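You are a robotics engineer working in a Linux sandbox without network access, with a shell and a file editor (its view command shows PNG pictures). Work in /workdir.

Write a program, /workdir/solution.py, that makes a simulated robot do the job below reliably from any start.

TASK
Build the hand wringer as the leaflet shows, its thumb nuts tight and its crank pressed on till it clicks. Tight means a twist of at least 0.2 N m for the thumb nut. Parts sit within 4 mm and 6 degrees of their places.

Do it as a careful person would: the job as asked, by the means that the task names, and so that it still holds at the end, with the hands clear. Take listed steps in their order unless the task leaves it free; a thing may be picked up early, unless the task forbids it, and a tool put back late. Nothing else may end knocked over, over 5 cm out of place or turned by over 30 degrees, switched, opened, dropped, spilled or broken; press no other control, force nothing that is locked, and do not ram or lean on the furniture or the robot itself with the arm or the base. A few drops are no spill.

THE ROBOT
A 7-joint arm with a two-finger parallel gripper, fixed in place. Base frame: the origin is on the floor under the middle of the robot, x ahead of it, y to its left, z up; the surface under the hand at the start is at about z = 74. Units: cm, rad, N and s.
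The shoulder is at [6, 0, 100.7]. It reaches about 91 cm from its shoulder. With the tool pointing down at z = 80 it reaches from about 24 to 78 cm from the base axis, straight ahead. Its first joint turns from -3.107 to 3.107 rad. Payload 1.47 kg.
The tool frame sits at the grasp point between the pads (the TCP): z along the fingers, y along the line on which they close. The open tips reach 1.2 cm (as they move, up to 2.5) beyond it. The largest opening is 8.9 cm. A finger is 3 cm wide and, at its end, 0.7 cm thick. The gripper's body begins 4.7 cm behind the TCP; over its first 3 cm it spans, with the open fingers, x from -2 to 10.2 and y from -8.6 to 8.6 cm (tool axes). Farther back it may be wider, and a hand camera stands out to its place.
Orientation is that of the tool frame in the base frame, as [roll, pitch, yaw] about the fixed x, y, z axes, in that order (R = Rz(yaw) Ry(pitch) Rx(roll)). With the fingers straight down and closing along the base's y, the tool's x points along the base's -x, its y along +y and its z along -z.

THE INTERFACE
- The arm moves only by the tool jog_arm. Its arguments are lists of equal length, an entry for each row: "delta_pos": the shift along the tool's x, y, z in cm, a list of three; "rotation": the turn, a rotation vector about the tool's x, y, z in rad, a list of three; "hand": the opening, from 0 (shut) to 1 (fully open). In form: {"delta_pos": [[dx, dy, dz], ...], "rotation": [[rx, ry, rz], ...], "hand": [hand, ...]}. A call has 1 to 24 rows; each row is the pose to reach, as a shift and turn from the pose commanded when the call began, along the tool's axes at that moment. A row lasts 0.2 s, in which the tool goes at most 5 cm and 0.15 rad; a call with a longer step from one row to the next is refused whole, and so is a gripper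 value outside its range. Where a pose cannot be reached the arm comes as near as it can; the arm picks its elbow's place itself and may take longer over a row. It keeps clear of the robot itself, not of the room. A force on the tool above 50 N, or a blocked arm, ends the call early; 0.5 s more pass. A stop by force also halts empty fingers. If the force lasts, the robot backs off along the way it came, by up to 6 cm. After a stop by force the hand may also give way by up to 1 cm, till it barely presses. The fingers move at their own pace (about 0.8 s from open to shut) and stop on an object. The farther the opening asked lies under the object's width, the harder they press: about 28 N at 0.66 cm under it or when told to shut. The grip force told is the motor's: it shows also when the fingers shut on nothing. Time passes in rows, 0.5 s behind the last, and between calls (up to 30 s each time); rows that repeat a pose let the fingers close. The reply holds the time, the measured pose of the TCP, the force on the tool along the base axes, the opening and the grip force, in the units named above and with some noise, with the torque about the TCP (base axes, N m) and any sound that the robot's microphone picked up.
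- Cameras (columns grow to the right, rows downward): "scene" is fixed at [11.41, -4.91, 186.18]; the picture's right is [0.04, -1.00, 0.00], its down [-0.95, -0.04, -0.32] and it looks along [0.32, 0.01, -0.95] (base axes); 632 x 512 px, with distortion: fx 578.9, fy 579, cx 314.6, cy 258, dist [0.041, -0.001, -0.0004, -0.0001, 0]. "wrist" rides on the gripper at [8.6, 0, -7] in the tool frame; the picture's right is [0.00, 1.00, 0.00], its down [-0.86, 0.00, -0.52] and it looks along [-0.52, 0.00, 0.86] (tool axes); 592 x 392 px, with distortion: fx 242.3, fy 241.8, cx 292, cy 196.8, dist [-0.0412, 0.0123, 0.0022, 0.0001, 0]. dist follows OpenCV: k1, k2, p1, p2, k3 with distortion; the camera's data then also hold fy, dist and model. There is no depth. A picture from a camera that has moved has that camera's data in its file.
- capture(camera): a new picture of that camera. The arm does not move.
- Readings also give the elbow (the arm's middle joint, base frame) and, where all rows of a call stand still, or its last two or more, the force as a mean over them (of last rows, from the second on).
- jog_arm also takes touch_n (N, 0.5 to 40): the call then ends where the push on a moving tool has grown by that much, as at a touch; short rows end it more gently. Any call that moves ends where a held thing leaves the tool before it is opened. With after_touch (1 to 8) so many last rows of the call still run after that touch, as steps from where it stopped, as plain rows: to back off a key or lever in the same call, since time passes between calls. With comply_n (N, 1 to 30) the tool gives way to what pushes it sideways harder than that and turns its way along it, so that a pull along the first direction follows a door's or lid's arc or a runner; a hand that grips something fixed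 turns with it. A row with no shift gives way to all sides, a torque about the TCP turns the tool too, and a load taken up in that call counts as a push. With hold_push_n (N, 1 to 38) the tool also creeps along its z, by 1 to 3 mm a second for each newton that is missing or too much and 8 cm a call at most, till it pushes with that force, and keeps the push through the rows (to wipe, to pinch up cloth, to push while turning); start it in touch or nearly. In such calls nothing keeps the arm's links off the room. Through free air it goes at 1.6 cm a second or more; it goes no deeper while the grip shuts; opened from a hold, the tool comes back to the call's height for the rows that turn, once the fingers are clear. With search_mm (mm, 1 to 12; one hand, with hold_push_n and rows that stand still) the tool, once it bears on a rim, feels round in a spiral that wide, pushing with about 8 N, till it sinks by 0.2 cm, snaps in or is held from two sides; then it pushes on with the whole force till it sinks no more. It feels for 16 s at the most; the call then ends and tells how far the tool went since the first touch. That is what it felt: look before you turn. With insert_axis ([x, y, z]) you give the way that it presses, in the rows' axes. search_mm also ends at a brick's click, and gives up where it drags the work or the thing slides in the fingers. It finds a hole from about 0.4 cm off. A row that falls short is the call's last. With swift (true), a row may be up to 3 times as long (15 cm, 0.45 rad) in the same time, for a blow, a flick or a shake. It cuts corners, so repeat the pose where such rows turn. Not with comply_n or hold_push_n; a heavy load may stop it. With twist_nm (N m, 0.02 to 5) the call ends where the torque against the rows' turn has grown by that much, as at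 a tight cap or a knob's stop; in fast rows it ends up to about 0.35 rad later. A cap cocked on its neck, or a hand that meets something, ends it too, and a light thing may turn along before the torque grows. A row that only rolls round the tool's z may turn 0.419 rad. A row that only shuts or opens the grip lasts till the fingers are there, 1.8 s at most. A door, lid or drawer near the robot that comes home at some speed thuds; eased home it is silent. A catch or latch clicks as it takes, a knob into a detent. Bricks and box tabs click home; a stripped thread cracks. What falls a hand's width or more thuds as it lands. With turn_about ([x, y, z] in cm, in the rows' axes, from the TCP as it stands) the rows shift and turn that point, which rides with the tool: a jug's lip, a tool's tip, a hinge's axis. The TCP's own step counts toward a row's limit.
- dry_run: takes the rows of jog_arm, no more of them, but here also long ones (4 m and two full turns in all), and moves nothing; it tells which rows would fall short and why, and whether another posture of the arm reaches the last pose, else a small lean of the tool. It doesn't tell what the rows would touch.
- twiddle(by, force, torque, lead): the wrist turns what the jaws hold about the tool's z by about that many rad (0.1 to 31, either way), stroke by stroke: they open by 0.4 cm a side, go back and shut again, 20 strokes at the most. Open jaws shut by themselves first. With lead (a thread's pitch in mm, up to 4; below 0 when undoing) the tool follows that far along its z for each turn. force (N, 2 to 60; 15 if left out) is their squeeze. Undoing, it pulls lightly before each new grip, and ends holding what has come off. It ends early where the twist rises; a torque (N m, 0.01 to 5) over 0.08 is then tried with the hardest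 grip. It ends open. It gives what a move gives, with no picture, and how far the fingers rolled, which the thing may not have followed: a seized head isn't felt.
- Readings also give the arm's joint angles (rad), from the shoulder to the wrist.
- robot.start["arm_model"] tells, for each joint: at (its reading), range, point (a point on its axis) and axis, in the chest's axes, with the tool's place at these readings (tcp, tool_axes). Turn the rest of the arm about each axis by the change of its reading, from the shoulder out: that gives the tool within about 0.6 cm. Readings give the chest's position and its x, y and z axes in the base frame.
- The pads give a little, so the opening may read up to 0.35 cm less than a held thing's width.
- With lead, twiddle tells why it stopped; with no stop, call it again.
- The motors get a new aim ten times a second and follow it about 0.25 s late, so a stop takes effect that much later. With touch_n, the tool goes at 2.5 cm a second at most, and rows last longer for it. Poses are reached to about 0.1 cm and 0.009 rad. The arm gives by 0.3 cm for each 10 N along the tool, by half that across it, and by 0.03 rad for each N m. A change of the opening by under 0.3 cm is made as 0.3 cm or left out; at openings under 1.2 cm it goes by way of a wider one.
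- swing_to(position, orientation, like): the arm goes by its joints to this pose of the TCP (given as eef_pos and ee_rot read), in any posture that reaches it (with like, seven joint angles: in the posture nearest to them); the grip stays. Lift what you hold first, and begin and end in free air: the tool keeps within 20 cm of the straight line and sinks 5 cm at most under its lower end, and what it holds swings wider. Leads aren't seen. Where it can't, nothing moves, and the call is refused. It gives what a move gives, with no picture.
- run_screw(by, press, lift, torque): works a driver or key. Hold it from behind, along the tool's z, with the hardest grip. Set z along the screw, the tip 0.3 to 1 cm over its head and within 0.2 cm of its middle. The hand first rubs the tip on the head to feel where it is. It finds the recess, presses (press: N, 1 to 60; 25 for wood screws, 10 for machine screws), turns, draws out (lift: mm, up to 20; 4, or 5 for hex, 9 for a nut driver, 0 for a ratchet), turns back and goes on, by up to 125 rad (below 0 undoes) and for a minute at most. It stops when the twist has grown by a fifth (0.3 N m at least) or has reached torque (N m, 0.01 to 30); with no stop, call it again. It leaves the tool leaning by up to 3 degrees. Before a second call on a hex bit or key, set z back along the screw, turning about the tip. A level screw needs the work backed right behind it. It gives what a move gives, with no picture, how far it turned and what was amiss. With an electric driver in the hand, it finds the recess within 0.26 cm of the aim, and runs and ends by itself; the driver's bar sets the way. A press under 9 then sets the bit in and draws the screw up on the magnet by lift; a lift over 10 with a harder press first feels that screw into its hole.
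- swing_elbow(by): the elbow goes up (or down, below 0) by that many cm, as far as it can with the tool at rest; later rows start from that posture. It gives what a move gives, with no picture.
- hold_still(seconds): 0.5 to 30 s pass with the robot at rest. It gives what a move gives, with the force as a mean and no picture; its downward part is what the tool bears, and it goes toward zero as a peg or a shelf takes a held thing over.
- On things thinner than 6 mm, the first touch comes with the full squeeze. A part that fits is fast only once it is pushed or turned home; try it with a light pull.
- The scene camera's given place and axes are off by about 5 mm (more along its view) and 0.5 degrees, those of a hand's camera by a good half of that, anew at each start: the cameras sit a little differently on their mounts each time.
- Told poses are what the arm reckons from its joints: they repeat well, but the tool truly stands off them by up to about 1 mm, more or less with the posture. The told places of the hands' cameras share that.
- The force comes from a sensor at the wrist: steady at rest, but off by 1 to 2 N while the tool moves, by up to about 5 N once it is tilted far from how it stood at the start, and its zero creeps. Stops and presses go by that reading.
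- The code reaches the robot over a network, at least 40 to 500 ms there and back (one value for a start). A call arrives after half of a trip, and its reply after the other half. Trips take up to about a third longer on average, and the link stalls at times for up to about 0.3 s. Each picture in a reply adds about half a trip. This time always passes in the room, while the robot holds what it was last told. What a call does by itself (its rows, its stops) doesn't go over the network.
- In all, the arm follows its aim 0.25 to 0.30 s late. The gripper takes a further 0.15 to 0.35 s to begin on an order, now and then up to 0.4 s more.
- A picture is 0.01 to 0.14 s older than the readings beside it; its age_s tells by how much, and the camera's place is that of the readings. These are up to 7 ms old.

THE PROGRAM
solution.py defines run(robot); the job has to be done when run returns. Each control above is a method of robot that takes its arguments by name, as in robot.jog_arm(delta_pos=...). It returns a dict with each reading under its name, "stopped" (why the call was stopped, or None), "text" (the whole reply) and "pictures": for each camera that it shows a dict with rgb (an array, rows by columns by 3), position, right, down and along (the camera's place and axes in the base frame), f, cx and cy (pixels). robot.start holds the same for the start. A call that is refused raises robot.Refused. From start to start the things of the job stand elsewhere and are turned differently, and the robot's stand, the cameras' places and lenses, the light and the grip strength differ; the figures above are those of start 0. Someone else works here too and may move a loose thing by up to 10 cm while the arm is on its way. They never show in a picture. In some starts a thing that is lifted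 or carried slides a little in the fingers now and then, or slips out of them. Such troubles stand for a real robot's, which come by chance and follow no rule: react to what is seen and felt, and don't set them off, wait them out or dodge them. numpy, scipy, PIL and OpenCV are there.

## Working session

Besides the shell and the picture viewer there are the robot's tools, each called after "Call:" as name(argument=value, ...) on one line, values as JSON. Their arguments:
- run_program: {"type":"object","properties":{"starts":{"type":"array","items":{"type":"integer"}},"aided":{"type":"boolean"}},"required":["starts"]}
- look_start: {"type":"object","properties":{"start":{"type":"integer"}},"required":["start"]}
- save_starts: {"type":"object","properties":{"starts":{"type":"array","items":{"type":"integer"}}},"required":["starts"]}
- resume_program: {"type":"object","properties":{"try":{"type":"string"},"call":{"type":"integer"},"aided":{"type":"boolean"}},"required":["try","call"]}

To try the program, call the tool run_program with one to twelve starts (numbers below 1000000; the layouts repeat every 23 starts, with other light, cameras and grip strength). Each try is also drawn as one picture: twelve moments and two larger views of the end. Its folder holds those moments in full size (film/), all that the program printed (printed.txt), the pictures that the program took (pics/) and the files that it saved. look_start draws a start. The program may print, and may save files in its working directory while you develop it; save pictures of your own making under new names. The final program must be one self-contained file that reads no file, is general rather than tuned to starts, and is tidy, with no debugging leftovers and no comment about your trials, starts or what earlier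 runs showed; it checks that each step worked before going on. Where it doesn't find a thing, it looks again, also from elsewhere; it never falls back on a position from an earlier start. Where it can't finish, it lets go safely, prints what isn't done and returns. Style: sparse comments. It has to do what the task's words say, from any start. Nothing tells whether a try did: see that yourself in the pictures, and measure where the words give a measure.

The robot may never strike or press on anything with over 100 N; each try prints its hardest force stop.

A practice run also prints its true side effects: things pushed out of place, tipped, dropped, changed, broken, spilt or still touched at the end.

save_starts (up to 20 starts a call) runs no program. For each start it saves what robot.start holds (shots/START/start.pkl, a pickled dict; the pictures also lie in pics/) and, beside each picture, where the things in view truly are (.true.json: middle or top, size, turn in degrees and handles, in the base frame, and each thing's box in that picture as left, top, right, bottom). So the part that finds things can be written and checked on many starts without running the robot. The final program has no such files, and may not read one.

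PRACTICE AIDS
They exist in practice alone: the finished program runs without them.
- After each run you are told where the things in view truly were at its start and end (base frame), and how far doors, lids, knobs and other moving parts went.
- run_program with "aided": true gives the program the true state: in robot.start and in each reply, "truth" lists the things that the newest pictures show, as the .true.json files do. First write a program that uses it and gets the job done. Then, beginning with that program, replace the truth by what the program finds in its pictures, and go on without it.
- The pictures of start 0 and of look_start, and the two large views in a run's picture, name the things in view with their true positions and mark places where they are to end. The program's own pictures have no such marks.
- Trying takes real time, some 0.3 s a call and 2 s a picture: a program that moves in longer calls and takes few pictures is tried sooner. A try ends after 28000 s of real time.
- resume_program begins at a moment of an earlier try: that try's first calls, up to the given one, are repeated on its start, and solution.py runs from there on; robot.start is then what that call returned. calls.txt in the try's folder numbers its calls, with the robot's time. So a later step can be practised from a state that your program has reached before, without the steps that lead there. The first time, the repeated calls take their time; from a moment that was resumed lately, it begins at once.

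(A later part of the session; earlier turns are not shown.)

```bash
cd /workdir; cat src/j_sight.py src/k_plan.py
```

```text
def eye_pose(target, yaw, tilt, distance):
    """The tool pose that shows `target` from `distance`, the camera facing `yaw` and tilted up by `tilt`."""
    R = downward(yaw, tilt - CAMERA_TILT)
    ray = flat(yaw) * math.sin(tilt - 0.1) - UP * math.cos(tilt - 0.1)
    return pose(np.asarray(target) - distance * ray - R @ CAMERA, R)


class Sight:
    """Takes pictures with the hand's camera and keeps the world up to date."""

    def __init__(self, robot, arm, world):
        self.robot, self.arm, self.world = robot, arm, world
        self.mount, self.tone, self.searches = np.eye(4), None, 0
        self.shift = np.array(robot.start["pictures"]["wrist"]["position"]) - apply(arm.T, CAMERA)
        scene = robot.start["pictures"]["scene"]
        eye, along = np.array(scene["position"]), np.array(scene["along"])
        self.centre = eye + along * (TABLE - eye[2]) / along[2]

    def snap(self):
        view = View(self.robot.capture(camera="wrist")["pictures"]["wrist"], self.mount, self.shift)
        view.hide_hand(self.arm.width)
        if self.tone is not None:
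            view.colours = colour_maps(view.rgb, self.tone)
        if self.arm.load:
            self.arm.load.T = view.tool @ inv(self.arm.grasp)
        return view

    def outward(self, point):
        return heading(point - self.arm.kin.shoulder)

    def visit(self, poses, most=99):
        """Pictures from those of the poses that the arm can get to."""
        views = []
        for T in poses:
            if len(views) < most and self.arm.can_stand(T):
                try:
                    self.arm.travel(T)
                except NoWay:
                    continue
                views.append(self.snap())
        return views

    def sweep(self, radius, height, degrees):
        angles = self.outward(self.centre) + np.radians(degrees)
        if wrap(self.outward(self.arm.T[:3, 3]) - angles.mean()) > 0:
            angles = angles[::-1]
        foot = np.r_[self.arm.kin.shoulder[:2], TABLE]
        return self.visit(eye_pose(foot + flat(a) * radius, a + math.pi, 0.0, height) for a in angles)

    def survey(self):
        """Calibrates the hand's camera and finds everything on the table."""
        world = self.world
        self.arm.grip(OPEN)
        views = self.sweep(53, 40, (-48, -24, 0, 24, 48))
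        if len(views) < 3:
            raise Trouble("the table cannot be looked over")
        hand_view = copy.copy(views[0])
        hand_view.rgb = np.sort([v.rgb for v in views], axis=0)[-2]
        hand_view.free = np.ones_like(hand_view.free)
        place_camera(hand_view)
        calibrate(hand_view, [], [], [], (3, 2, 1.5))
        self.tone = table_tone(views)
        for view in views:
            view.hide_hand(OPEN)
            view.colours = colour_maps(view.rgb, self.tone)
        self.find_leaflet(views)
        world.detect(views, [BED] + BOARDS, self.centre, 70)
        while not world.of(BED):
            self.search([BED])
        bed = world.of(BED)[0]
        facing = self.outward(bed.middle) + math.pi
        near = self.visit(eye_pose(bed.T[:3, 3] + 6 * UP, facing + a, 0.35, 31) for a in (-1.9, 0, 1.9))
        calibrate(hand_view, [bed], views + near, world.things, (4, 3, 2, 2, 1.5, 1.5))
        for kinds in (PARTS[:4], PARTS[4:]):
            world.detect(views, kinds, self.centre, 70)

    def find_leaflet(self, views):
        pictures = [reply["pictures"]["scene"] for reply in (self.robot.start, self.robot.capture(camera="scene"))]
        scenes = [View(picture, np.eye(4), 0) for picture in pictures]
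        for view in scenes:
            view.colours = colour_maps(view.rgb, table_tone(scenes))
        for group in (scenes, views):
            if not self.world.of(LEAFLET):
                self.world.detect(group, [LEAFLET], self.centre, 60)

    def search(self, kinds):
        """Looks over the whole table again, from other places each time."""
        self.searches += 1
        if self.searches > 8:
            raise Trouble(f"the {kinds[0].name} is nowhere to be seen")
        radius, height = ((45, 33), (62, 33), (53, 40), (38, 35))[(self.searches - 1) % 4]
        views = self.sweep(radius, height, np.arange(-60, 61, 20) + (7, -7, 0)[self.searches % 3])
        if views:
            self.world.detect(views, kinds, self.centre, 85)

    def viewpoints(self, thing, distance):
        """Tool poses round a thing, those first from which most of it shows."""
        X = apply(thing.T, thing.kind.marrow[:40])
        others = [t for t in self.world.things if t is not thing and t is not self.arm.load]
        options = []
        for rank, (turned, tilt) in enumerate(((0.7, 0.45), (-0.7, 0.45), (1.3, 0.35), (-1.3, 0.35), (0.0, 0.35),
                                               (0.0, 0.0), (0.9, -0.15), (-0.9, -0.15), (0.0, -0.3), (0.0, -0.55))):
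            T = eye_pose(thing.middle, self.outward(thing.middle) + math.pi + turned, tilt, distance)
            hidden = np.any([t.entry(X, apply(T, CAMERA) - X) < 1 for t in others], axis=0).mean()
            options.append((0.05 * rank + hidden, T))
        return [T for _, T in sorted(options, key=lambda option: option[0])]

    def close_views(self, thing, count=2):
        distance = 21 + 0.6 * max(0.0, thing.kind.radius - 5)
        return self.visit(itertools.chain(self.viewpoints(thing, distance), self.viewpoints(thing, distance + 9)), count)

    def look(self, thing):
        """Looks closely at a loose thing and its neighbours; gives it as it lies now, or None, and the pictures."""
        world, kind = self.world, thing.kind
        views = self.close_views(thing)
        if not views:
            raise Trouble(f"the {kind.name} cannot be looked at")
        near = {t.kind for t in world.loose() if t.distance(thing.middle[None])[0] < 10 + kind.radius}
        for group, radius in ((PARTS[:4], 13), (PARTS[4:], 8 + 0.5 * kind.radius)):
            kinds = [k for k in group if k in near or k is kind or len(world.of(k)) < k.count]
            if kinds:
                world.detect(views, kinds, thing.middle, radius, close=True)
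        return self.nearest(kind, thing.middle, 4.0), views

    def nearest(self, kind, point, within):
        found = [(np.linalg.norm((t.middle - point)[:2]), t) for t in self.world.loose() if t.kind is kind]
        return min((f for f in found if f[0] < within), key=lambda f: f[0], default=(0, None))[1]

    def look_around(self, kind, point):
        """Looks for a part that has gone from near `point`."""
        foot = np.r_[point[:2], TABLE]
        options = ((0.8, 0.3), (-0.8, 0.3), (0.0, 0.0), (0.0, -0.35), (0.8, -0.2), (-0.8, -0.2))
        views = self.visit((eye_pose(foot, self.outward(foot) + math.pi + a, tilt, 34) for a, tilt in options), 3)
        if views:
            self.world.detect(views, [kind], foot, 22)

    def check_load(self, view):
        """Measures how the held part sits in the fingers; gives how far that is from what was thought."""
        load, R, none = self.arm.load, view.tool[:3, :3], np.zeros(3)
        axes = np.kron(np.eye(2), R)
        firm = axes @ np.diag(1 / np.array([0.08, 0.02, 0.08, 0.005, 0.03, 0.005]) ** 2) @ axes.T
        slid = Thing(load.kind, load.T)
        for half in (1.0, 0.3):
            leap(slid, [view], [], lattice((np.r_[R[:, 0], none], half, 15), (np.r_[R[:, 2], none], half, 15),
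                                           (np.r_[none, R[:, 1]], half * min(0.4, 1.5 / load.kind.radius), 11)), 34 * half)
        steady = Thing(load.kind, load.T)
        for guess in (steady, slid):
            refine(guess, [view], [], firm, (3, 2, 1.5))
            judge(guess, [view], [])
        best = slid if slid.score > steady.score + 0.1 else steady
        change = apart(best.T, load.T)
        load.T, load.score = best.T, best.score
        self.arm.grasp = inv(best.T) @ view.tool
        return change

    def track_bed(self, views):
        """Fits the bed to new pictures; False if it is not where it was."""
        bed = self.world.of(BED)[0]
        others = [t for t in self.world.things if t is not bed]
        guess = Thing(BED, bed.T)
        refine(guess, views, others, firmness(0.04, 1e-4, 0.02, 0.002), (3, 2, 1.5))
        if not judge(guess, views, others) or guess.score < 0.25:
            return False
        self.world.move_bed(guess.T)
        bed.score = guess.score
        return True

    def find_bed(self):
        """Finds the bed again, with what is built on it."""
        world = self.world
        bed = world.of(BED)[0]
        foot = bed.T[:3, 3]
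        views = self.visit(eye_pose(foot, self.outward(foot) + math.pi + a, 0.2, 40) for a in (-1.0, 0.0, 1.0))
        built = [t for t in world.things if t.seat is not None]
        rest = [t for t in world.things if t is not bed and t not in built and t is not self.arm.load]
        best = Thing(BED, bed.T)
        for guess in [best] + list(world.guess(views, [BED], foot, 16, False, [])):
            if guess.T[:3, 0] @ bed.T[:3, 0] < 0:
                guess.T = guess.T @ pose(R=rz(math.pi))
            for _ in range(2):
                world.settle(guess, views, rest + [Thing(t.kind, guess.T @ t.seat) for t in built], False)
            best = max(best, guess, key=lambda t: t.evidence)
        if best.score < 0.25:
            raise Trouble("the bed is not to be seen")
        world.move_bed(best.T)


Take = collections.namedtuple("Take", "cost grasp width opening")
Put = collections.namedtuple("Put", "cost goal drop opening")
PAD = np.array([(x, 0.0, -z) for x in np.arange(-1.3, 1.31, 0.2) for z in np.arange(0.15, 2.8, 0.2)])


def closings(thing, grip):
    """The directions, in the part's axes, along which the fingers may close, each with the way down."""
    kind, up = thing.kind, thing.T[2, :3]
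    if grip.across is not None:
        lines = [s * np.eye(3)[grip.across] for s in (1, -1)]
        downs = np.vstack([np.eye(3), -np.eye(3)])
        return [(y, downs[(downs @ up + 9 * np.abs(downs @ y)).argmin()]) for y in lines if abs(y @ up) < 0.45]
    axis = np.eye(3)[kind.axis]
    if abs(axis @ up) > 0.7:
        down = -axis * np.sign(axis @ up)
        return [(flat(a), down) for a in np.radians(np.arange(0, 360, 15))]
    y = unit(np.cross(axis, up))
    return [(s * y, unit(np.cross(axis, y))) for s in (1, -1)]


def hold_cost(kind, grasp, width):
    """How poor a grip is: by the pads' area on the part and their distance from its middle."""
    X = apply(grasp, PAD + [0, 0, tip(width)])
    gaps = np.array([kind.distance(X + s * width / 2 * grasp[:3, 1]) for s in (-1, 1)])
    touch = gaps < (0.04 + gaps.min(1, keepdims=True))
    if gaps.min() < -0.2 or gaps.min(1).max() > 0.15 or touch.sum(1).min() < 5:
        return np.inf
    lever = np.linalg.norm(np.mean([X[t].mean(0) for t in touch], axis=0) - kind.middle)
    return 12 / touch.sum(1).min() + (0.12 * lever if kind.radius < 8 else 0.0)


def lean_cost(down):
    return (np.arccos(np.clip(down, -1, 1)) / 0.8) ** 2


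def grasps(thing):
    """All ways to grip the thing as it lies: (cost, tool pose in its axes, width), cheapest first."""
    kind, up, found = thing.kind, thing.T[2, :3], []
    floor = (kind.hull @ up).min() + 0.25
    for grip in kind.grips:
        for (y, down), lean in itertools.product(closings(thing, grip), (0, 12, -12, 30, -30, 45, -45, 60, -60)):
            z = turn(y * math.radians(lean)) @ down
            x = np.cross(y, z)
            for spot, (i, side), depth in itertools.product(grip.spots, enumerate(grip.sideways), grip.deeper):
                point = np.array(spot) + side * x + depth * z
                point = point + unit(up - y * (up @ y)) * max(0.0, floor - point @ up + 1.5 * abs(x @ up))
                grasp = pose(point - z * tip(grip.width), np.c_[x, y, z])
                cost = hold_cost(kind, grasp, grip.width) + lean_cost(-z @ up) + 0.15 * (i > 0) + 2 * abs(y @ up)
                if cost < np.inf and -z @ up > 0.4:
                    found.append((cost + (grip.width > 8), grasp, grip.width))
    return sorted(found, key=lambda f: f[0])


def centred(grasp):
    """Whether the tool's axis is the part's, as it must be to screw a nut on."""
    return grasp[2, 2] < -0.997 and np.linalg.norm(apply(inv(grasp), UP)[:2]) < 0.25


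def variants(kind, T):
    """All poses in which the part looks as it does at T."""
    turns = [np.eye(3)] if kind.axis is None else [turn(np.eye(3)[kind.axis] * a) for a in np.radians(range(0, 360, 15))]
    pivot = kind.middle if kind.axis != 0 else np.zeros(3)
    return [T @ pose(pivot - R @ pivot, R) for R in (twin @ spin for twin in kind.twins for spin in turns)]


def flips(kind, R):
    """How many quarter turns a part with axes R lacks to stand as it does in the wringer."""
    if kind.axis == 0 or kind is CRANK:
        return 0
    return round(math.acos(np.clip(max(R[2] @ twin[2] for twin in kind.twins), -1, 1)) / (math.pi / 2))


class Planner:
    """Chooses how to take a part and how to put it down."""

    def __init__(self, arm, world):
        self.arm, self.world = arm, world

    def way_in(self, T, width, heights, thing, open_skip):
        """The cost of going straight down to T and closing or opening there, and the opening for it."""
        shut = self.world.clearance(placed(T, hand_balls(round(width, 1))), [thing], 0.6)
        best, opening = -1.0, None
        for extra in (1.4, 0.7) if shut > 0.1 else ():
            trial = round(min(OPEN, width + extra), 1)
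            balls = np.vstack([placed(moved(T, UP * h), hand_balls(trial)) for h in heights])
            gap = min(shut, self.world.clearance(balls, open_skip, 0.6))
            if gap > best:
                best, opening = gap, trial
            if gap >= min(shut, 0.35):
                break
        return (2.5 * (0.6 - best) if best > 0.1 else np.inf), opening

    def reach_cost(self, T, rise, thing):
        """How awkward T and the pose `rise` over it are for the arm."""
        q = self.arm.kin.solve(T)
        if q is None or self.world.clearance(self.arm.kin.links(q), [thing]) < 1.5:
            return np.inf
        if self.arm.kin.descend(moved(T, UP * rise), q, q, 0.2) is None:
            return np.inf
        return 0.3 * abs(q[2]) + 0.2 * abs(q[4]) + 0.5 * max(0.0, abs(q[6]) - 1.9) + max(0.0, 0.95 - q[3])

    def put(self, thing, grasp, width, goals, bound=np.inf):
        """The best of the goals [(cost, pose, heights from which it may be let go, height of the way in)]."""
        P = np.array([goal[1] for goal in goals]) @ grasp
        costs = np.array([goal[0] for goal in goals]) + 0.6 * lean_cost(-P[:, 2, 2])
        costs[P[:, 2, 2] > -0.25] = np.inf
        balls = hand_balls(round(width, 1))
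        lowest = (P[:, 2, :3] @ balls[:, :3].T - balls[:, 3]).min(1) + P[:, 2, 3]
        best = None
        for i in np.argsort(costs):
            _, goal, drops, rise = goals[i]
            for drop in drops:
                cost = costs[i] + 0.7 * drop
                if cost >= bound or lowest[i] + drop < TABLE + 0.1:
                    continue
                tight, opening = self.way_in(moved(P[i], UP * drop), width, np.arange(0, rise - drop + 1, 1.7),
                                             thing, [thing])
                if cost + tight < bound:
                    cost += tight + self.reach_cost(P[i], rise, thing)
                    if cost < bound:
                        best, bound = Put(cost, goal, drop, opening), cost - 0.1
                    break
        return best

    def plan(self, thing, goals, usable=lambda grasp: True, bound=12.0):
        """The best way to take the thing to one of the goals, as (Take, Put); None if there is none."""
        best = None
        for cost, grasp, width in grasps(thing):
            if cost >= bound:
                break
            if not usable(grasp):
                continue
            T = thing.T @ grasp
            tight, opening = self.way_in(T, width, (0, 1.5, 3, 5), thing, [])
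            if cost + tight < bound:
                cost += tight + self.reach_cost(T, 5.0, thing)
                put = self.put(thing, grasp, width, goals, bound - cost) if cost < bound else None
                if put:
                    best, bound = (Take(cost, grasp, width, opening), put), cost + put.cost - 0.1
        return best

    def seat_goals(self, kind, seat):
        """The ways for a part to sit at its seat, which is given in the bed's axes."""
        T = self.world.of(BED)[0].T @ seat
        rise = ROD_TOP + 1.0 - seat[2, 3] + (2.0 if kind.axis == 0 else 0.0)
        threaded = kind in (PEDESTAL, WOOD, PRESSURE, SPRING)
        drops = [d for d in (0, 0.4, 0.8, 1.5, 2.5, 4.5) if d == 0 or (threaded and d < rise - 2.5)]
        return [(0.0, V, drops, rise) for V in variants(kind, T)]

    def free_spots(self, thing):
        """The roomiest places on the boards for setting a part down."""
        X = np.array([apply(board.T, (x, y, BOARD)) for board in self.world.things if board.kind in BOARDS
                      for x in np.arange(-12, 13, 3.0) for y in np.arange(-9, 10, 3.0)]).reshape(-1, 3)
        room = np.full(len(X), thing.kind.radius + 8)
        for other in self.world.things:
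            if other is not thing:
                gap = other.distance(X + 0.8 * UP)
                room = np.minimum(room, gap if other.kind not in BOARDS else self.pegs(other, X))
        merit = room - 0.25 * np.abs(np.linalg.norm((X - self.arm.kin.shoulder)[:, :2], axis=1) - 50)
        spots = []
        for i in np.argsort(-merit):
            if room[i] > min(thing.kind.radius + 1, 6) and all(np.linalg.norm(X[i] - s) > 7 for s in spots):
                spots.append(X[i])
        return spots[:2]

    @staticmethod
    def pegs(board, X):
        feet = [apply(board.T, peg[0]) for peg in board.kind.rounds]
        return np.min([np.linalg.norm(X - foot, axis=1) for foot in feet] + [np.full(len(X), np.inf)], axis=0)

    def rest_goals(self, thing):
        """Ways to set a part down in the open, the nearer to upright the better."""
        kind, goals = thing.kind, []
        others = [t for t in self.world.things if t is not thing and t.kind not in BOARDS]
        for (rank, spot), rest, yaw in itertools.product(enumerate(self.free_spots(thing)), kind.rests,
                                                         np.radians(range(0, 360, 45))):
            T = kind.resting(rz(yaw + heading(spot - self.arm.kin.shoulder)) @ rest, spot, spot[2])
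            if all(o.distance(apply(T, kind.skin)).min() > 1.0 for o in others):
                cost = 4.0 * flips(kind, rest) + 0.3 * rank
                upright = kind.axis is not None and abs(rest[2, kind.axis]) > 0.9
                goals += [(cost, V, (0, 0.4), 4.0) for V in variants(kind, T)[::24 if upright else 1]]
        return goals
```

```bash
cd /workdir; cat src/e_view.py src/e2_colour.py src/f_fit.py src/g_find.py
```

```text
class View:
    """A picture with its camera. `mount` corrects the told place of the camera."""

    def __init__(self, picture, mount, shift):
        self.rgb = np.asarray(picture["rgb"], np.float32)
        u, _, vt = np.linalg.svd(np.array([picture["right"], picture["down"], picture["along"]], float).T)
        self.told = pose(np.asarray(picture["position"], float) - shift, u @ vt)
        self.tool = self.told @ inv(LENS)
        self.K = np.array([[picture["f"], 0, picture["cx"] - 0.5],
                           [0, picture.get("fy", picture["f"]), picture["cy"] - 0.5], [0, 0, 1.0]])
        self.dist = np.array(picture.get("dist", np.zeros(5)), float)
        self.mount = mount
        self.height, self.width = self.rgb.shape[:2]
        self.free = np.ones((self.height, self.width), bool)
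        self.colours = None

    @property
    def T(self):
        return self.told @ self.mount

    @property
    def eye(self):
        return self.T[:3, 3]

    def hide_hand(self, opening):
        balls = hand_balls(round(opening, 1))
        balls = balls[(balls[:, 0] < 1.6) & (balls[:, 2] > -6.5) & (np.abs(balls[:, 1]) > opening / 2 - 0.1)]
        Q = apply(inv(LENS @ self.mount), balls[:, :3])
        ahead = Q[:, 2] > 1.5
        Q, radii = Q[ahead], balls[ahead, 3]
        mask = np.ones(self.free.shape, np.uint8)
        for centre, radius in zip(self.pixels(Q), (radii + 0.15) * self.K[0, 0] / Q[:, 2] + 1):
            cv2.circle(mask, tuple(np.rint(centre).astype(int).tolist()), int(radius), 0, -1)
        self.free = cv2.morphologyEx(mask, cv2.MORPH_OPEN, np.ones((9, 9), np.uint8)) > 0
        self.free[int(0.9 * self.height):] = False

    def pixels(self, Q):
        z = np.maximum(Q[..., 2], 1e-3)
        x, y = np.clip(Q[..., 0] / z, -2, 2), np.clip(Q[..., 1] / z, -2, 2)
        k1, k2, p1, p2, k3 = self.dist
        r2 = x * x + y * y
        f = 1 + r2 * (k1 + r2 * (k2 + r2 * k3))
        u = x * f + 2 * p1 * x * y + p2 * (r2 + 2 * x * x)
        v = y * f + p1 * (r2 + 2 * y * y) + 2 * p2 * x * y
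        return np.stack([u * self.K[0, 0] + self.K[0, 2], v * self.K[1, 1] + self.K[1, 2]], -1)

    def project(self, X):
        return self.pixels(apply(inv(self.T), X))

    def rays(self, uv):
        xy = cv2.undistortPoints(np.asarray(uv, float).reshape(-1, 1, 2), self.K, self.dist).reshape(-1, 2)
        return np.c_[xy, np.ones(len(xy))] @ self.T[:3, :3].T

    def on_level(self, uv, z):
        d, eye = self.rays(uv), self.T[:3, 3]
        return eye + d * ((z - eye[2]) / np.minimum(d[:, 2:], -1e-3))

    def inside(self, uv, border=4):
        ok = ((uv[..., 0] >= border) & (uv[..., 0] < self.width - border)
              & (uv[..., 1] >= border) & (uv[..., 1] < self.height - border))
        return ok & self.at(self.free, uv)

    def grid(self, step, lo=(0, 0), hi=(1e4, 1e4)):
        """The free pixels of a window, at every `step`."""
        lo, hi = np.maximum(lo, 0), np.minimum(hi, (self.width, self.height))
        uv = np.stack(np.meshgrid(*(np.arange(a, b, step) for a, b in zip(lo, hi))), -1).reshape(-1, 2)
        return uv[self.inside(uv)]

    def at(self, image, uv):
        return image[np.clip(np.rint(uv[..., 1]), 0, self.height - 1).astype(int),
                     np.clip(np.rint(uv[..., 0]), 0, self.width - 1).astype(int)]

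    def crossings(self, uv, normal, reach):
        """Strength and exact offset of the edges met along each normal, at every half pixel within `reach`."""
        n = int(2 * reach) + 4
        s = np.arange(-n, n + 1) * 0.5
        along = normal[:, ::-1] * [1, -1]
        profile = 0
        for t in (-1.0, 0.0, 1.0):
            m = ((uv + t * along)[:, None] + s[:, None] * normal[:, None]).astype(np.float32)
            profile = profile + cv2.remap(self.rgb, m, None, cv2.INTER_CUBIC, borderMode=cv2.BORDER_REPLICATE) / 3
        a, b = profile[:, 3:], profile[:, :-3]
        g = np.linalg.norm(a - b, axis=2) / np.sqrt((a + b).mean(2).clip(0) / 200 + 0.15)
        left, mid, right = g[:, :-2], g[:, 1:-1], g[:, 2:]
        fine = np.clip(0.25 * (right - left) / np.maximum(2 * mid - left - right, 1e-3), -0.25, 0.25)
        return mid * ((mid >= left) & (mid > right)), (s[3:] + s[:-3])[1:-1] / 2 + fine


COLOURS = ("green", "red", "brown", "brass", "tan", "wood", "black", "pale")


def table_tone(views):
    """The logarithm of the grey table's colour, against which all colours are judged."""
    samples = []
    for view in views:
        uv = view.grid(5)
        out = np.linalg.norm(view.on_level(uv, TABLE)[:, :2], axis=1)
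        samples.append(view.at(view.rgb, uv[(out > 38) & (out < 65)]))
    light = np.log(np.vstack(samples) + 4)
    light = light[light[:, 1] > np.percentile(light[:, 1], 60) - 0.6]
    hue, mode = -np.diff(light, axis=1), np.array([-0.03, 0.0])
    for spread in (0.15, 0.1, 0.05, 0.03, 0.03):
        weight = np.exp(-((hue - mode) ** 2).sum(1) / (2 * spread ** 2))
        mode = weight @ hue / weight.sum()
    return np.median(light[weight > 0.5], axis=0)


def colour_maps(rgb, tone):
    """How well each pixel suits each of COLOURS, from 0 to 1."""
    def ramp(x, lo, hi):
        return np.clip((x - lo) / (hi - lo), 0, 1)

    light = np.log(cv2.GaussianBlur(rgb, (0, 0), 0.6) + 4) - tone.astype(np.float32)
    a, b, v = light[..., 0] - light[..., 1], light[..., 1] - light[..., 2], light.mean(2)
    glare = ramp(v, 0.25, 0.4) * ramp(a, 0.12, 0.06)
    brass = ramp(b - a, 0.27, 0.4) * ramp(a, 0.0, 0.12)
    green = ramp(0.5 * b - a, 0.02, 0.1) * ramp(b, 0.0, 0.05) * (1 - brass) * (1 - glare)
    red = np.maximum(ramp(a - 2 * b, 0.05, 0.2), ramp(a, 0.55, 0.7)) * ramp(a, 0.12, 0.25)
    brown = ramp(a - 0.6 * b, 0.09, 0.15) * (1 - 0.8 * red) * ramp(v, -0.1, -0.3) * ramp(a, 0.15, 0.25)
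    tan = ramp(b - a, 0.1, 0.15) * ramp(b - a, 0.38, 0.28) * ramp(a, 0.04, 0.1)
    wood = ramp(a + b, 0.2, 0.3) * ramp(np.abs(b - a - 0.05), 0.16, 0.1) * ramp(v, -1.4, -0.9)
    black = ramp(v, -0.55, -1.0) * ramp(np.abs(a) + np.abs(b), 0.6, 0.4) * (1 - 0.7 * green) * (1 - brown)
    pale = ramp(np.abs(a) + np.abs(b), 0.32, 0.22) * ramp(v, -1.1, -0.7) * (1 - green)
    return np.dstack([green, red, brown, np.maximum(brass, 0.7 * glare), tan, wood, black, pale])


def tint(maps, kind):
    return np.minimum(sum(maps[..., COLOURS.index(c)].astype(np.float32) for c in kind.colours), 1)


def in_front(view, thing, others):
    """Those of the others that may hide some of the thing."""
    ray = thing.middle - view.eye
    found = []
    for other in others:
        d = other.middle - view.eye
        f = np.clip(d @ ray / (ray @ ray), 0, 1)
        if other is not thing and np.linalg.norm(d - f * ray) < other.kind.radius + thing.kind.radius:
            found.append(other)
    return found


def match(view, thing, others, reach):
    """Pairs the thing's visible edge points with edges in the picture."""
    points, tangents = thing.kind.edges(apply(inv(thing.T), view.eye))
    X, tangents = apply(thing.T, points), tangents @ thing.T[:3, :3].T
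    Q = apply(inv(view.T), X)
    keep = np.flatnonzero(view.inside(view.pixels(Q)) & (Q[:, 2] > 2))
    for other in [thing] + in_front(view, thing, others):
        if len(keep):
            keep = keep[other.entry(X[keep], view.eye - X[keep], -0.06 if other is thing else 0.0) > 1]
    if len(keep) < 6:
        return None
    X, Q = X[keep], Q[keep]
    uv = view.pixels(Q)
    normal = unit(view.project(X + 0.05 * tangents[keep]) - uv)[:, ::-1] * [1, -1]
    strengths, offsets = view.crossings(uv, normal, reach)
    best = np.arange(len(uv)), (strengths / (strengths + 25) * np.exp(-(offsets / reach) ** 2)).argmax(1)
    offset, strength = offsets[best], strengths[best]
    slope = np.c_[normal, -(normal * Q[:, :2]).sum(1) / Q[:, 2]] * (view.K[0, 0] / Q[:, 2:])
    weight = 4 * (strength / (strength + 25)) ** 2 / (1 + (offset / (0.35 * reach)) ** 2) ** 2
    world_slope = slope @ view.T[:3, :3].T
    return Match(np.c_[world_slope, np.cross(X - thing.middle, world_slope)], -np.c_[slope, np.cross(Q, slope)],
                 offset, strength, weight, strengths)


Match = collections.namedtuple("Match", "by_thing by_camera offset strength weight profile")


def lattice(*spans):
    """All small motions [shift, turn] on a grid; each span is (direction, half its range, steps)."""
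    steps = np.meshgrid(*(np.linspace(-half, half, n) for _, half, n in spans))
    return np.stack(steps, -1).reshape(-1, len(spans)) @ np.array([d for d, _, _ in spans])


def votes(profile, shifts, blur):
    """For each column of pixel shifts, how much edge the points then lie on."""
    support = ndimage.gaussian_filter1d(profile ** 2 / (profile ** 2 + 400), 2 * blur, axis=1, mode="constant")
    support[:, [0, -1]] = 0
    n = support.shape[1]
    return np.take_along_axis(support, (2 * shifts + n / 2).astype(np.int32).clip(0, n - 1), 1).sum(0)


def leap(thing, views, others, motions, reach, blur=1.0):
    """Moves the thing by that one of the motions which puts most of its edges on edges."""
    tally = np.zeros(len(motions))
    for view in views:
        m = match(view, thing, others, reach)
        if m:
            tally += votes(m.profile, m.by_thing.astype(np.float32) @ motions.T.astype(np.float32), blur)
    if tally.any():
        nudge(thing, motions[tally.argmax()])


def firmness(shift, tilt, height=None, spin=None):
    """How firmly a pose is kept, from the spreads that it may have."""
    return np.diag(1 / np.array([shift, shift, height or shift, tilt, tilt, spin or tilt]) ** 2)


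def anchor(thing, home, firm):
    """Normal equations that draw a thing towards the pose `home`."""
    error = np.r_[apply(home, thing.kind.middle) - thing.middle, rotvec(home[:3, :3] @ thing.T[:3, :3].T)]
    A = firm.copy()
    if thing.kind.axis is not None:
        A[3:, 3:] += 1e7 * np.outer(thing.T[:3, thing.kind.axis], thing.T[:3, thing.kind.axis])
    return A, firm @ error


def nudge(thing, x):
    middle, R = thing.middle + x[:3], turn(x[3:]) @ thing.T[:3, :3]
    thing.T = pose(middle - R @ thing.kind.middle, R)


def refine(thing, views, others, firm, reaches=(4, 3, 2, 1.5, 1.5)):
    home = thing.T
    for reach in reaches:
        A, b = anchor(thing, home, firm)
        for view in views:
            m = match(view, thing, others, reach)
            if m:
                A += m.by_thing.T @ (m.by_thing * m.weight[:, None])
                b += m.by_thing.T @ (m.weight * m.offset)
        nudge(thing, np.linalg.solve(A, b))


def place_camera(hand_view):
    """A first guess at the camera's place on the hand, from the fingers' outline."""
    for half, reach in ((0.9, 28), (0.2, 7)):
        m = match(hand_view, Thing(FINGERS, hand_view.tool), [], reach)
        motions = lattice(*((d, half, 21) for d in np.eye(6)[:3]))
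        step = motions[votes(m.profile * 0.3, m.by_camera @ motions.T, 0.7 + half).argmax()]
        hand_view.mount[:] = hand_view.mount @ pose(step[:3])


def calibrate(hand_view, things, views, others, reaches):
    """Fits the camera's place on the hand to the fingers' outline, together with the poses of level things."""
    mount, homes, fingers = hand_view.mount, [t.T for t in things], Thing(FINGERS, hand_view.tool)
    for reach in reaches:
        A, b = np.zeros((6 + 6 * len(things),) * 2), np.zeros(6 + 6 * len(things))
        A[:6, :6] = firmness(0.5, 0.004)
        b[:6] = -A[:6, :6] @ np.r_[mount[:3, 3], rotvec(mount[:3, :3])]
        m = match(hand_view, fingers, [], reach)
        A[:6, :6] += m.by_camera.T @ (m.by_camera * m.weight[:, None])
        b[:6] += m.by_camera.T @ (m.weight * m.offset)
        for i, (thing, home) in enumerate(zip(things, homes)):
            own = np.arange(6) + 6 + 6 * i
            both = np.r_[:6, own]
            A[np.ix_(own, own)], b[own] = anchor(thing, home, firmness(1.0, 1e-4, spin=0.1))
            for view in views:
                m = match(view, thing, others, reach)
                if m:
                    J = np.c_[m.by_camera, m.by_thing]
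                    A[np.ix_(both, both)] += 0.2 * J.T @ (J * m.weight[:, None])
                    b[both] += 0.2 * J.T @ (m.weight * m.offset)
        x = np.linalg.solve(A, b).reshape(-1, 6)
        mount[:] = mount @ pose(x[0, :3], turn(x[0, 3:]))
        for thing, step in zip(things, x[1:]):
            nudge(thing, step)


def overlap(view, thing, others):
    """Pixel sums: the thing's colour inside its outline, the outline's area, and its colour in a rim around."""
    Q = apply(inv(view.T) @ thing.T, thing.kind.hull)
    uv = view.pixels(Q[Q[:, 2] > 1])
    if len(uv) == 0:
        return np.zeros(4)
    lo, hi = uv.min(0) - 8, uv.max(0) + 8
    step = max(1.0, math.sqrt(np.prod(np.minimum(hi - lo, 500)) / 1200))
    uv = view.grid(step, lo, hi)
    if len(uv) == 0:
        return np.zeros(4)
    rays = view.rays(uv)
    near, inner = thing.entry(view.eye, rays, 0.4), thing.entry(view.eye, rays)
    depth, body = np.where(np.isfinite(inner), inner, near), np.isfinite(inner)
    rim = np.isfinite(near) & ~body
    for other in in_front(view, thing, others):
        hit = other.entry(view.eye, rays, 0.05)
        body &= hit > depth - 0.2
        rim &= (hit > depth - 0.2) if set(other.kind.colours).isdisjoint(thing.kind.colours) else np.isinf(hit)
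    colour = tint(view.at(view.colours, uv), thing.kind)
    return step ** 2 * np.array([colour[body].sum(), body.sum(), colour[rim].sum(), rim.sum()])


def judge(thing, views, others):
    """Scores how well edges and colours bear the thing out; False if too little of it is in view."""
    hits, count, sums = 0.0, 0, np.zeros(4)
    for view in views:
        m = match(view, thing, others, 1.5)
        if m:
            hits += (m.strength ** 2 / (m.strength ** 2 + 100) * np.exp(-(m.offset / 0.9) ** 2)).sum()
            count += len(m.offset)
            sums += overlap(view, thing, others)
    if count < 0.25 * len(thing.kind.points):
        return False
    inside, around = sums[0] / (sums[1] + 1), sums[2] / (sums[3] + 1)
    colour = math.sqrt(inside) * (1 if thing.kind.colours == ["pale"] else 1 - 0.7 * around)
    thing.score, thing.evidence = hits / count * colour, (hits - 0.2 * count) * thing.kind.step * colour
    thing.parts = (hits / count, inside, around, count)
    return True


@functools.lru_cache(maxsize=None)
def postures(kind):
    """Each way of lying, with the span of yaws to try and its edges and face as seen from above."""
    found = []
    for rest in kind.rests + [ry(0.47)] * (kind is NUT):
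        upright = kind.axis is not None and abs(rest[2, kind.axis]) > 0.9
        alike = upright or any(np.allclose(rest @ twin, rz(math.pi) @ rest) for twin in kind.twins)
        for R in [rest] if alike else [rest, rz(math.pi) @ rest]:
            model = Thing(kind, kind.resting(R, (0, 0), 0))
            points, tangents = kind.edges(apply(inv(model.T), 1000 * UP))
            X, tangents = apply(model.T, points), tangents @ R.T
            top = np.isinf(model.entry(X + 0.5 * UP, np.tile(UP, (len(X), 1)), 0.03)) | (kind is LEAFLET)
            top = np.flatnonzero(top & (np.abs(tangents[:, 2]) < 0.9))
            top = top[np.linspace(0, len(top) - 1, min(len(top), 48)).astype(int)]
            lo, hi = X[top].min(0), X[top].max(0)
            face = lo + (hi - lo) * np.random.default_rng(0).random((200, 3))
            face[:, 2] = 50
            face[:, 2] -= model.entry(face, np.tile(-UP, (200, 1)), -0.1)
            found.append((R, 0.0 if upright else math.pi, X[top], np.arctan2(tangents[top, 1], tangents[top, 0]),
                          face[np.isfinite(face[:, 2])][:20]))
    return found


class Scan:
    """Pictures laid onto level planes over a patch of the table, to search by edges and colour."""

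    def __init__(self, views, lo, hi, cell):
        self.views, self.lo, self.cell, self.layers = views, np.asarray(lo, float), cell, {}
        self.xy = np.dstack(np.meshgrid(np.arange(lo[0], hi[0], cell), np.arange(lo[1], hi[1], cell)))
        self.soft = [cv2.GaussianBlur(np.sqrt(v.rgb), (0, 0), 0.45 * cell * v.K[0, 0] / (v.eye[2] - TABLE))
                     for v in views]

    def layer(self, index):
        """Edge directions (as doubled angles) and colours at one height."""
        if index not in self.layers:
            X = np.dstack([self.xy, np.full(self.xy.shape[:2], TABLE + index * 0.3)])
            edges, colours, total = 0, 0, 1e-6
            for view, soft in zip(self.views, self.soft):
                Q = apply(inv(view.T), X).astype(np.float32)
                uv = view.pixels(Q).astype(np.float32)
                weight = view.inside(uv) * (np.maximum(Q[..., 2], 0) / (Q * Q).sum(2) * 20) ** 2
                image = cv2.remap(soft, uv, None, cv2.INTER_LINEAR)
                gx, gy = (cv2.Scharr(image, cv2.CV_32F, *d, scale=1 / 16) for d in ((1, 0), (0, 1)))
                doubled = (gx * gx - gy * gy).sum(2) + 2j * (gx * gy).sum(2)
                edges = edges + weight * doubled / (np.abs(doubled) + 2.0)
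                colours = colours + weight[..., None] * view.at(view.colours, uv)
                total = total + weight
            self.layers[index] = (ndimage.gaussian_filter((edges / total).astype(np.complex64), 0.7).ravel(),
                                  (colours / total[..., None]).astype(np.float16).reshape(-1, len(COLOURS)))
        return self.layers[index]

    def gather(self, cells, X, yaw, value):
        shifts = np.rint(X @ rz(yaw).T[:, :2] / self.cell).astype(int) @ [1, self.xy.shape[1]]
        heights = np.rint((X[:, 2] - TABLE) / 0.3).astype(int)
        return sum(value(h, heights == h, cells[:, None] + shifts[heights == h]) for h in np.unique(heights)) / len(X)

    def guesses(self, kind, level, allowed, most):
        """The likeliest poses of a kind lying at `level` in the allowed cells, with their merits."""
        found = []
        if kind is SPRING:
            dark = (tint(self.layer(0)[1], kind) > 0.4) | ~self.layer(0)[1].any(1)
            allowed = allowed & ~ndimage.grey_opening(dark.reshape(allowed.shape), int(3.5 / self.cell))
        paint = functools.lru_cache(maxsize=None)(lambda h: tint(self.layer(h)[1], kind))
        for R, span, X, angles, face in postures(kind):
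            X, face = X + level * UP, face + level * UP
            broad = ndimage.uniform_filter(paint(round((np.median(face[:, 2]) - TABLE) / 0.3)).reshape(allowed.shape),
                                           max(3, int(0.5 * kind.radius / self.cell)))
            cells = np.flatnonzero(allowed & (broad > 0.2))
            best, best_yaw = np.zeros(len(cells)), np.zeros(len(cells))
            for yaw in np.arange(0, span + 1e-6, min(0.2, 2 * self.cell / np.linalg.norm(X[:, :2], axis=1).max())):
                colour = self.gather(cells, face, yaw, lambda h, _, at: paint(h).take(at, mode="clip").sum(1))
                some = np.flatnonzero(colour > 0.3)
                spin = -np.exp(-2j * (angles + yaw)).astype(np.complex64)
                edge = self.gather(cells[some], X, yaw,
                                   lambda h, i, at: (self.layer(h)[0].take(at, mode="clip") @ spin[i]).real)
                merit = edge * np.sqrt(colour[some])
                better = merit > best[some]
                best[some[better]], best_yaw[some[better]] = merit[better], yaw
            spots = self.xy.reshape(-1, 2)[cells]
            for _ in range(most):
                if len(cells) and best.max() > 0.06:
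                    i = best.argmax()
                    found.append((best[i], kind.resting(rz(best_yaw[i]) @ R, spots[i], level)))
                    best[np.linalg.norm(spots - spots[i], axis=1) < 0.5 * kind.radius] = 0
        return found
```

```bash
cd /workdir; cat tmp/dev.py tmp/ed.py tmp/t13.py; cat solution.py | tail -80; ls runs | tail -30; ls exp
```

```text
import glob,json,pickle,sys,re,time,os
MODS=sorted(glob.glob('/workdir/src/*.py'))
for _m in MODS: exec(compile(open(_m).read(),_m,'exec'))
np.set_printoptions(precision=2,suppress=True,linewidth=170)
RUNS=sorted(glob.glob('/workdir/runs/01[56]_start*'),key=lambda d:int(d.split('start')[1]))
def rundir(n): return [d for d in RUNS if d.endswith('start%d'%n)][0]
def T_of(r): return pose(r['eef_pos'], Rotation.from_euler('xyz', r['ee_rot']).as_matrix())
def load(d):
    D=pickle.load(open(d+'/data.pkl','rb')); fs=sorted(glob.glob(d+'/pics/*_wrist.png'))[1:]
    shift=np.array(D['start']['wrist']['position'])-apply(T_of(D['start']),CAMERA); mount=np.eye(4); views=[]
    for r,f in zip(D['rec'],fs):
        v=View(dict(r['pic'],rgb=cv2.imread(f)[:,:,::-1]),mount,shift); v.tag=r['tag']; v.w=r['w']; v.hide_hand(r['w'])
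        views.append(v)
    return D,views,mount
NAMES={'wringer bed':BED,'drip pan':PAN,'pedestal block':PEDESTAL,'wooden block':WOOD,'pressure block':PRESSURE,'drive roller':DRIVE,'idle roller':IDLE,'wringer bridge':BRIDGE,'pressure spring':SPRING,'thumb nut':NUT}
def draw(v,things,sc=2,others=None):
    im=cv2.resize(v.rgb[:,:,::-1].astype(np.uint8),None,fx=sc,fy=sc,interpolation=cv2.INTER_CUBIC)
    cs,_=cv2.findContours(cv2.resize(v.free.astype(np.uint8),None,fx=sc,fy=sc),cv2.RETR_LIST,cv2.CHAIN_APPROX_NONE); cv2.drawContours(im,cs,-1,(255,255,0),1)
    for t in things:
        p,_=t.kind.edges(apply(inv(t.T),v.eye)); X=apply(t.T,p); ok=apply(inv(v.T),X)[:,2]>2
        for o in things: ok&=o.entry(X,v.eye-X,-.06)>1
        for u in v.project(X[ok]): cv2.circle(im,tuple(int(x) for x in (u+.5)*sc-.5),1 if sc>2 else 0,(255,0,255) if t.kind.colours[0]!='red' else (255,255,0),-1)
    return im
def prep(n):
    d=rundir(n); D,views,mount=load(d); tone=table_tone(views[:5])
    for v in views: v.colours=colour_maps(v.rgb,tone)
    return d,D,views,mount
def truth_err(D,t):
    c=[(np.linalg.norm(np.array(s['centre'])-t.middle),s) for s in D['seen'] if NAMES.get(s['name']) is t.kind]
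    return min(c,key=lambda x:x[0]) if c else (9,None)
def tilt(t): return math.degrees(math.acos(np.clip(t.T[2,2],-1,1)))
KN={k.name:k for k in PARTS+SCENERY+[BED]}
def finger_view(views):
    v=copy.copy(views[0]); v.rgb=np.sort([x.rgb for x in views],axis=0)[-2]; v.free=np.ones_like(v.free); return v
def crop(v,things,t,sc=4,size=(130,95),at=None):
    im=draw(v,things,sc); u=v.project(t.middle if at is None else apply(t.T,at))*sc
    return cv2.getRectSubPix(im,(size[0]*sc,size[1]*sc),tuple(map(float,u)))
def sub(p,a,b,n=1):
    p='/workdir/'+p; s=open(p).read(); assert a in s,(p,a); open(p,'w').write(s.replace(a,b) if n==0 else s.replace(a,b,n))
def between(p,a,b,new):
    p='/workdir/'+p; s=open(p).read(); i=s.index(a); j=s.index(b,i+1) if b else len(s); open(p,'w').write(s[:i]+new+s[j:])
exec(open('/workdir/tmp/dev.py').read())
class Fake: pass
def setup(n):
    d=rundir(n); D=pickle.load(open(d+'/data.pkl','rb')); m,th=pickle.load(open(d+'/fit2.pkl','rb'))
    r=Fake(); r.start=D['start']; w=World(); w.things=[Thing(KN[a],T) for a,T in th]; a=Arm(r,w); return w,a,Planner(a,w)
def desc(t,p):
    if not p: return 'NONE'
    take,put=p; G=t.T@take.grasp; P=put.goal@take.grasp; ln=lambda T:math.degrees(math.acos(np.clip(-T[2,2],-1,1)))*np.sign(-T[2,0]+1e-9)
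    return '%.1f+%.1f w%.1f/%.1f l%.0f/%.0f p%s%s'%(take.cost,put.cost,take.width,take.opening,ln(G),ln(P),apply(take.grasp,(0,0,tip(take.width))).round(1),' drop %.1f'%put.drop if put.drop else '')
ends=(-ROD_X,ROD_X); rods=rectangle(ROD_X,ROD_Y)
STEPS=[(PAN,pose((0,0,2.1)))]+[(PEDESTAL,pose((x,0,2.1))) for x in ends]+[(DRIVE,pose((0,0,7.1)))]+[(WOOD,pose((x,0,7.1))) for x in ends]+[(IDLE,pose((0,0,11.2)))]+[(PRESSURE,pose((x,0,11.15))) for x in ends]+[(SPRING,pose((x,y,13.0))) for x,y in rods]+[(BRIDGE,pose((0,0,15.4)))]+[(NUT,pose((x,y,16.2))) for x,y in rods]
for n in map(int,sys.argv[1:]):
    w,a,P=setup(n); bed=w.of(BED)[0]; print('==',n)
    for kind,seat in STEPS:
        ts=[t for t in w.loose() if t.kind is kind]
        if not ts: print(kind.name,'missing'); continue
        t=ts[0]; t0=time.time(); p=P.plan(t,P.seat_goals(kind,seat),centred if kind is NUT else lambda g:True); t1=time.time()-t0
        if len(sys.argv)<4 or not p or t1>3 or p[0].cost+p[1].cost>3 or p[1].drop: print(kind.name[-8:],'t%.0f'%tilt(t),desc(t,p),'%.1fs'%t1)
        if not p:
            t0=time.time(); p=P.plan(t,P.rest_goals(t)); print('   rest',desc(t,p),p and flips(kind,p[1].goal[:3,:3]),'%.1fs'%(time.time()-t0))
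        t.seat=seat; t.T=bed.T@seat
    c=w.of(CRANK)[0]
    for e in (0,math.pi):
        t0=time.time(); goals=[(0,bed.T@pose(R=rz(e))@pose((x,0,7.1),R),(0,),5) for R in CRANK.rests for x in (15,)]
        print('crank',desc(c,P.plan(c,goals)),'%.1fs'%(time.time()-t0))
            reply = self.robot.swing_to(position=T[:3, 3].tolist(), like=q.tolist(),
                                        orientation=Rotation.from_matrix(T[:3, :3]).as_euler("xyz").tolist())
        except self.robot.Refused as why:
            raise Trouble(f"a swing was refused: {why}")
        if not self.after(reply, T):
            raise Trouble(f"a swing was stopped: {self.stopped}")

    def travel(self, T):
        """Goes to T through free air."""
        q = self.kin.solve(T, self.q)
        if q is None:
            raise Trouble("a pose is out of reach")
        if np.abs(q - self.q).max() > 0.9 or apart(self.aim, T)[0] > 25 or not self.clear_line(self.aim, T, 2.0):
            self.cross(T)
        if apart(self.aim, T) > (0.01, 0.0) and not self.line(T):
            raise Trouble(f"the way was blocked: {self.stopped}")
        if apart(self.T, T)[0] > 0.5:
            raise Trouble("the arm fell short")

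    def cross(self, T):
        for height in np.arange(min(self.aim[2, 3], T[2, 3]), TABLE + 45, 3.0):
            (A, _), (B, b) = self.gate(self.aim, height), self.gate(T, height)
            if A is None or B is None:
                continue
            stops = self.sweep(self.kin.descend(A, self.q, self.q, 0.0, True), b)
            if stops:
                if apart(self.aim, A)[0] > 0.01 and not self.line(A):
                    raise Trouble(f"the way up was blocked: {self.stopped}")
                for stop in stops[:-1] + [(B, b)]:
                    self.swing(*stop)
                return
        raise Trouble("there is no free way")


import pickle
def eye_pose(target, yaw, tilt, distance):
    R = downward(yaw, tilt - CAMERA_TILT)
    ray = flat(yaw) * math.sin(tilt - 0.1) - UP * math.cos(tilt - 0.1)
    return pose(np.asarray(target) - distance * ray - R @ CAMERA, R)

def run(robot):
    w = World(); a = Arm(robot, w); rec = []; seen = []
    def note(tr):
        for t in tr:
            if not any(s['name'] == t['name'] and np.linalg.norm(np.subtract(s['centre'], t['centre'])) < 1 for s in seen): seen.append(t)
    def shot(tag):
        r = robot.capture(camera='wrist'); p = dict(r['pictures']['wrist']); p.pop('rgb'); note(r['truth'])
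        rec.append(dict(tag=tag, pic=p, T=a.T, w=a.width))
    note(robot.start['truth'])
    c = robot.start['pictures']['scene']; e, d = np.array(c['position']), np.array(c['along'])
    mid = heading(e + d * (TABLE - e[2]) / d[2] - a.kin.shoulder)
    b = [t for t in seen if 'bed' in t['name']][0]
    w.things.append(Thing(BED, pose((*b['centre'][:2], 74), rz(math.radians(b['yaw'])))))
    angles = mid + np.radians([-50, -25, 0, 25, 50])
    if heading(a.T[:3, 3] - a.kin.shoulder) > mid: angles = angles[::-1]
    for az in angles:
        a.travel(eye_pose(a.kin.shoulder * [1, 1, 0] + flat(az) * 55 + UP * TABLE, az + math.pi, 0.0, 38)); shot('survey')
    B = w.things[0].T; az = heading(B[:3, 3] - a.kin.shoulder)
    for yaw in (-1.9, 0, 1.9):
        try: a.travel(eye_pose(B[:3, 3] + 6 * UP, az + math.pi + yaw, 0.35, 30)); shot('bed')
        except Trouble as t: print('bed', t)
    small = [t for t in seen if any(n in t['name'] for n in ('block', 'spring', 'nut', 'crank'))]
    small.sort(key=lambda t: -t['tilt']); done = []
    todo = [np.array(t['centre']) for t in small] + [np.array(t['centre']) for t in seen if 'pan' in t['name']]
    pan = [t for t in seen if 'pan' in t['name']][0]; ty = round(wrap(math.radians(pan['yaw']), math.pi) / (math.pi / 4)) * math.pi / 4
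    todo.insert(0, np.array(pan['centre']) + rz(ty) @ [13, -68, 0])
    for p in todo:
        if any(np.linalg.norm(p - x) < 9 for x in done): continue
        done.append(p); az = heading(p - a.kin.shoulder); n = 0
        for dy, tilt in ((.7, .45), (-.7, .45), (0, .3), (.9, .25), (-.9, .25), (0, 0), (0, -.3)):
            T = eye_pose(p, az + math.pi + dy, tilt, 21); q = a.kin.solve(T)
            if q is None or a.room(T, q) < 2: continue
            try: a.travel(T); shot('close %d' % len(done)); n += 1
            except Trouble as t: print('close', t)
            if n == 2: break
        if n < 2: print('only', n, p)
    st = {k: v for k, v in robot.start.items() if k != 'pictures'}
    st['wrist'] = {k: v for k, v in robot.start['pictures']['wrist'].items() if k != 'rgb'}
    pickle.dump(dict(rec=rec, seen=seen, start=st), open('data.pkl', 'wb'))
    print(len(rec), len(seen), a.reply['time'])
002_start1
004_start0
005_start0
006_start0
008_start0
009_start14
010_start0
011_start0
012_start0
013_start0
014_start0
015_start92
015_start94
016_start100
016_start101
016_start103
016_start104
016_start107
016_start109
016_start113
016_start93
016_start95
016_start96
016_start97
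016_start99
common.py
e0.py
e1.py
e2.py
e3.py
e4.py
e5.py
e6.py
```

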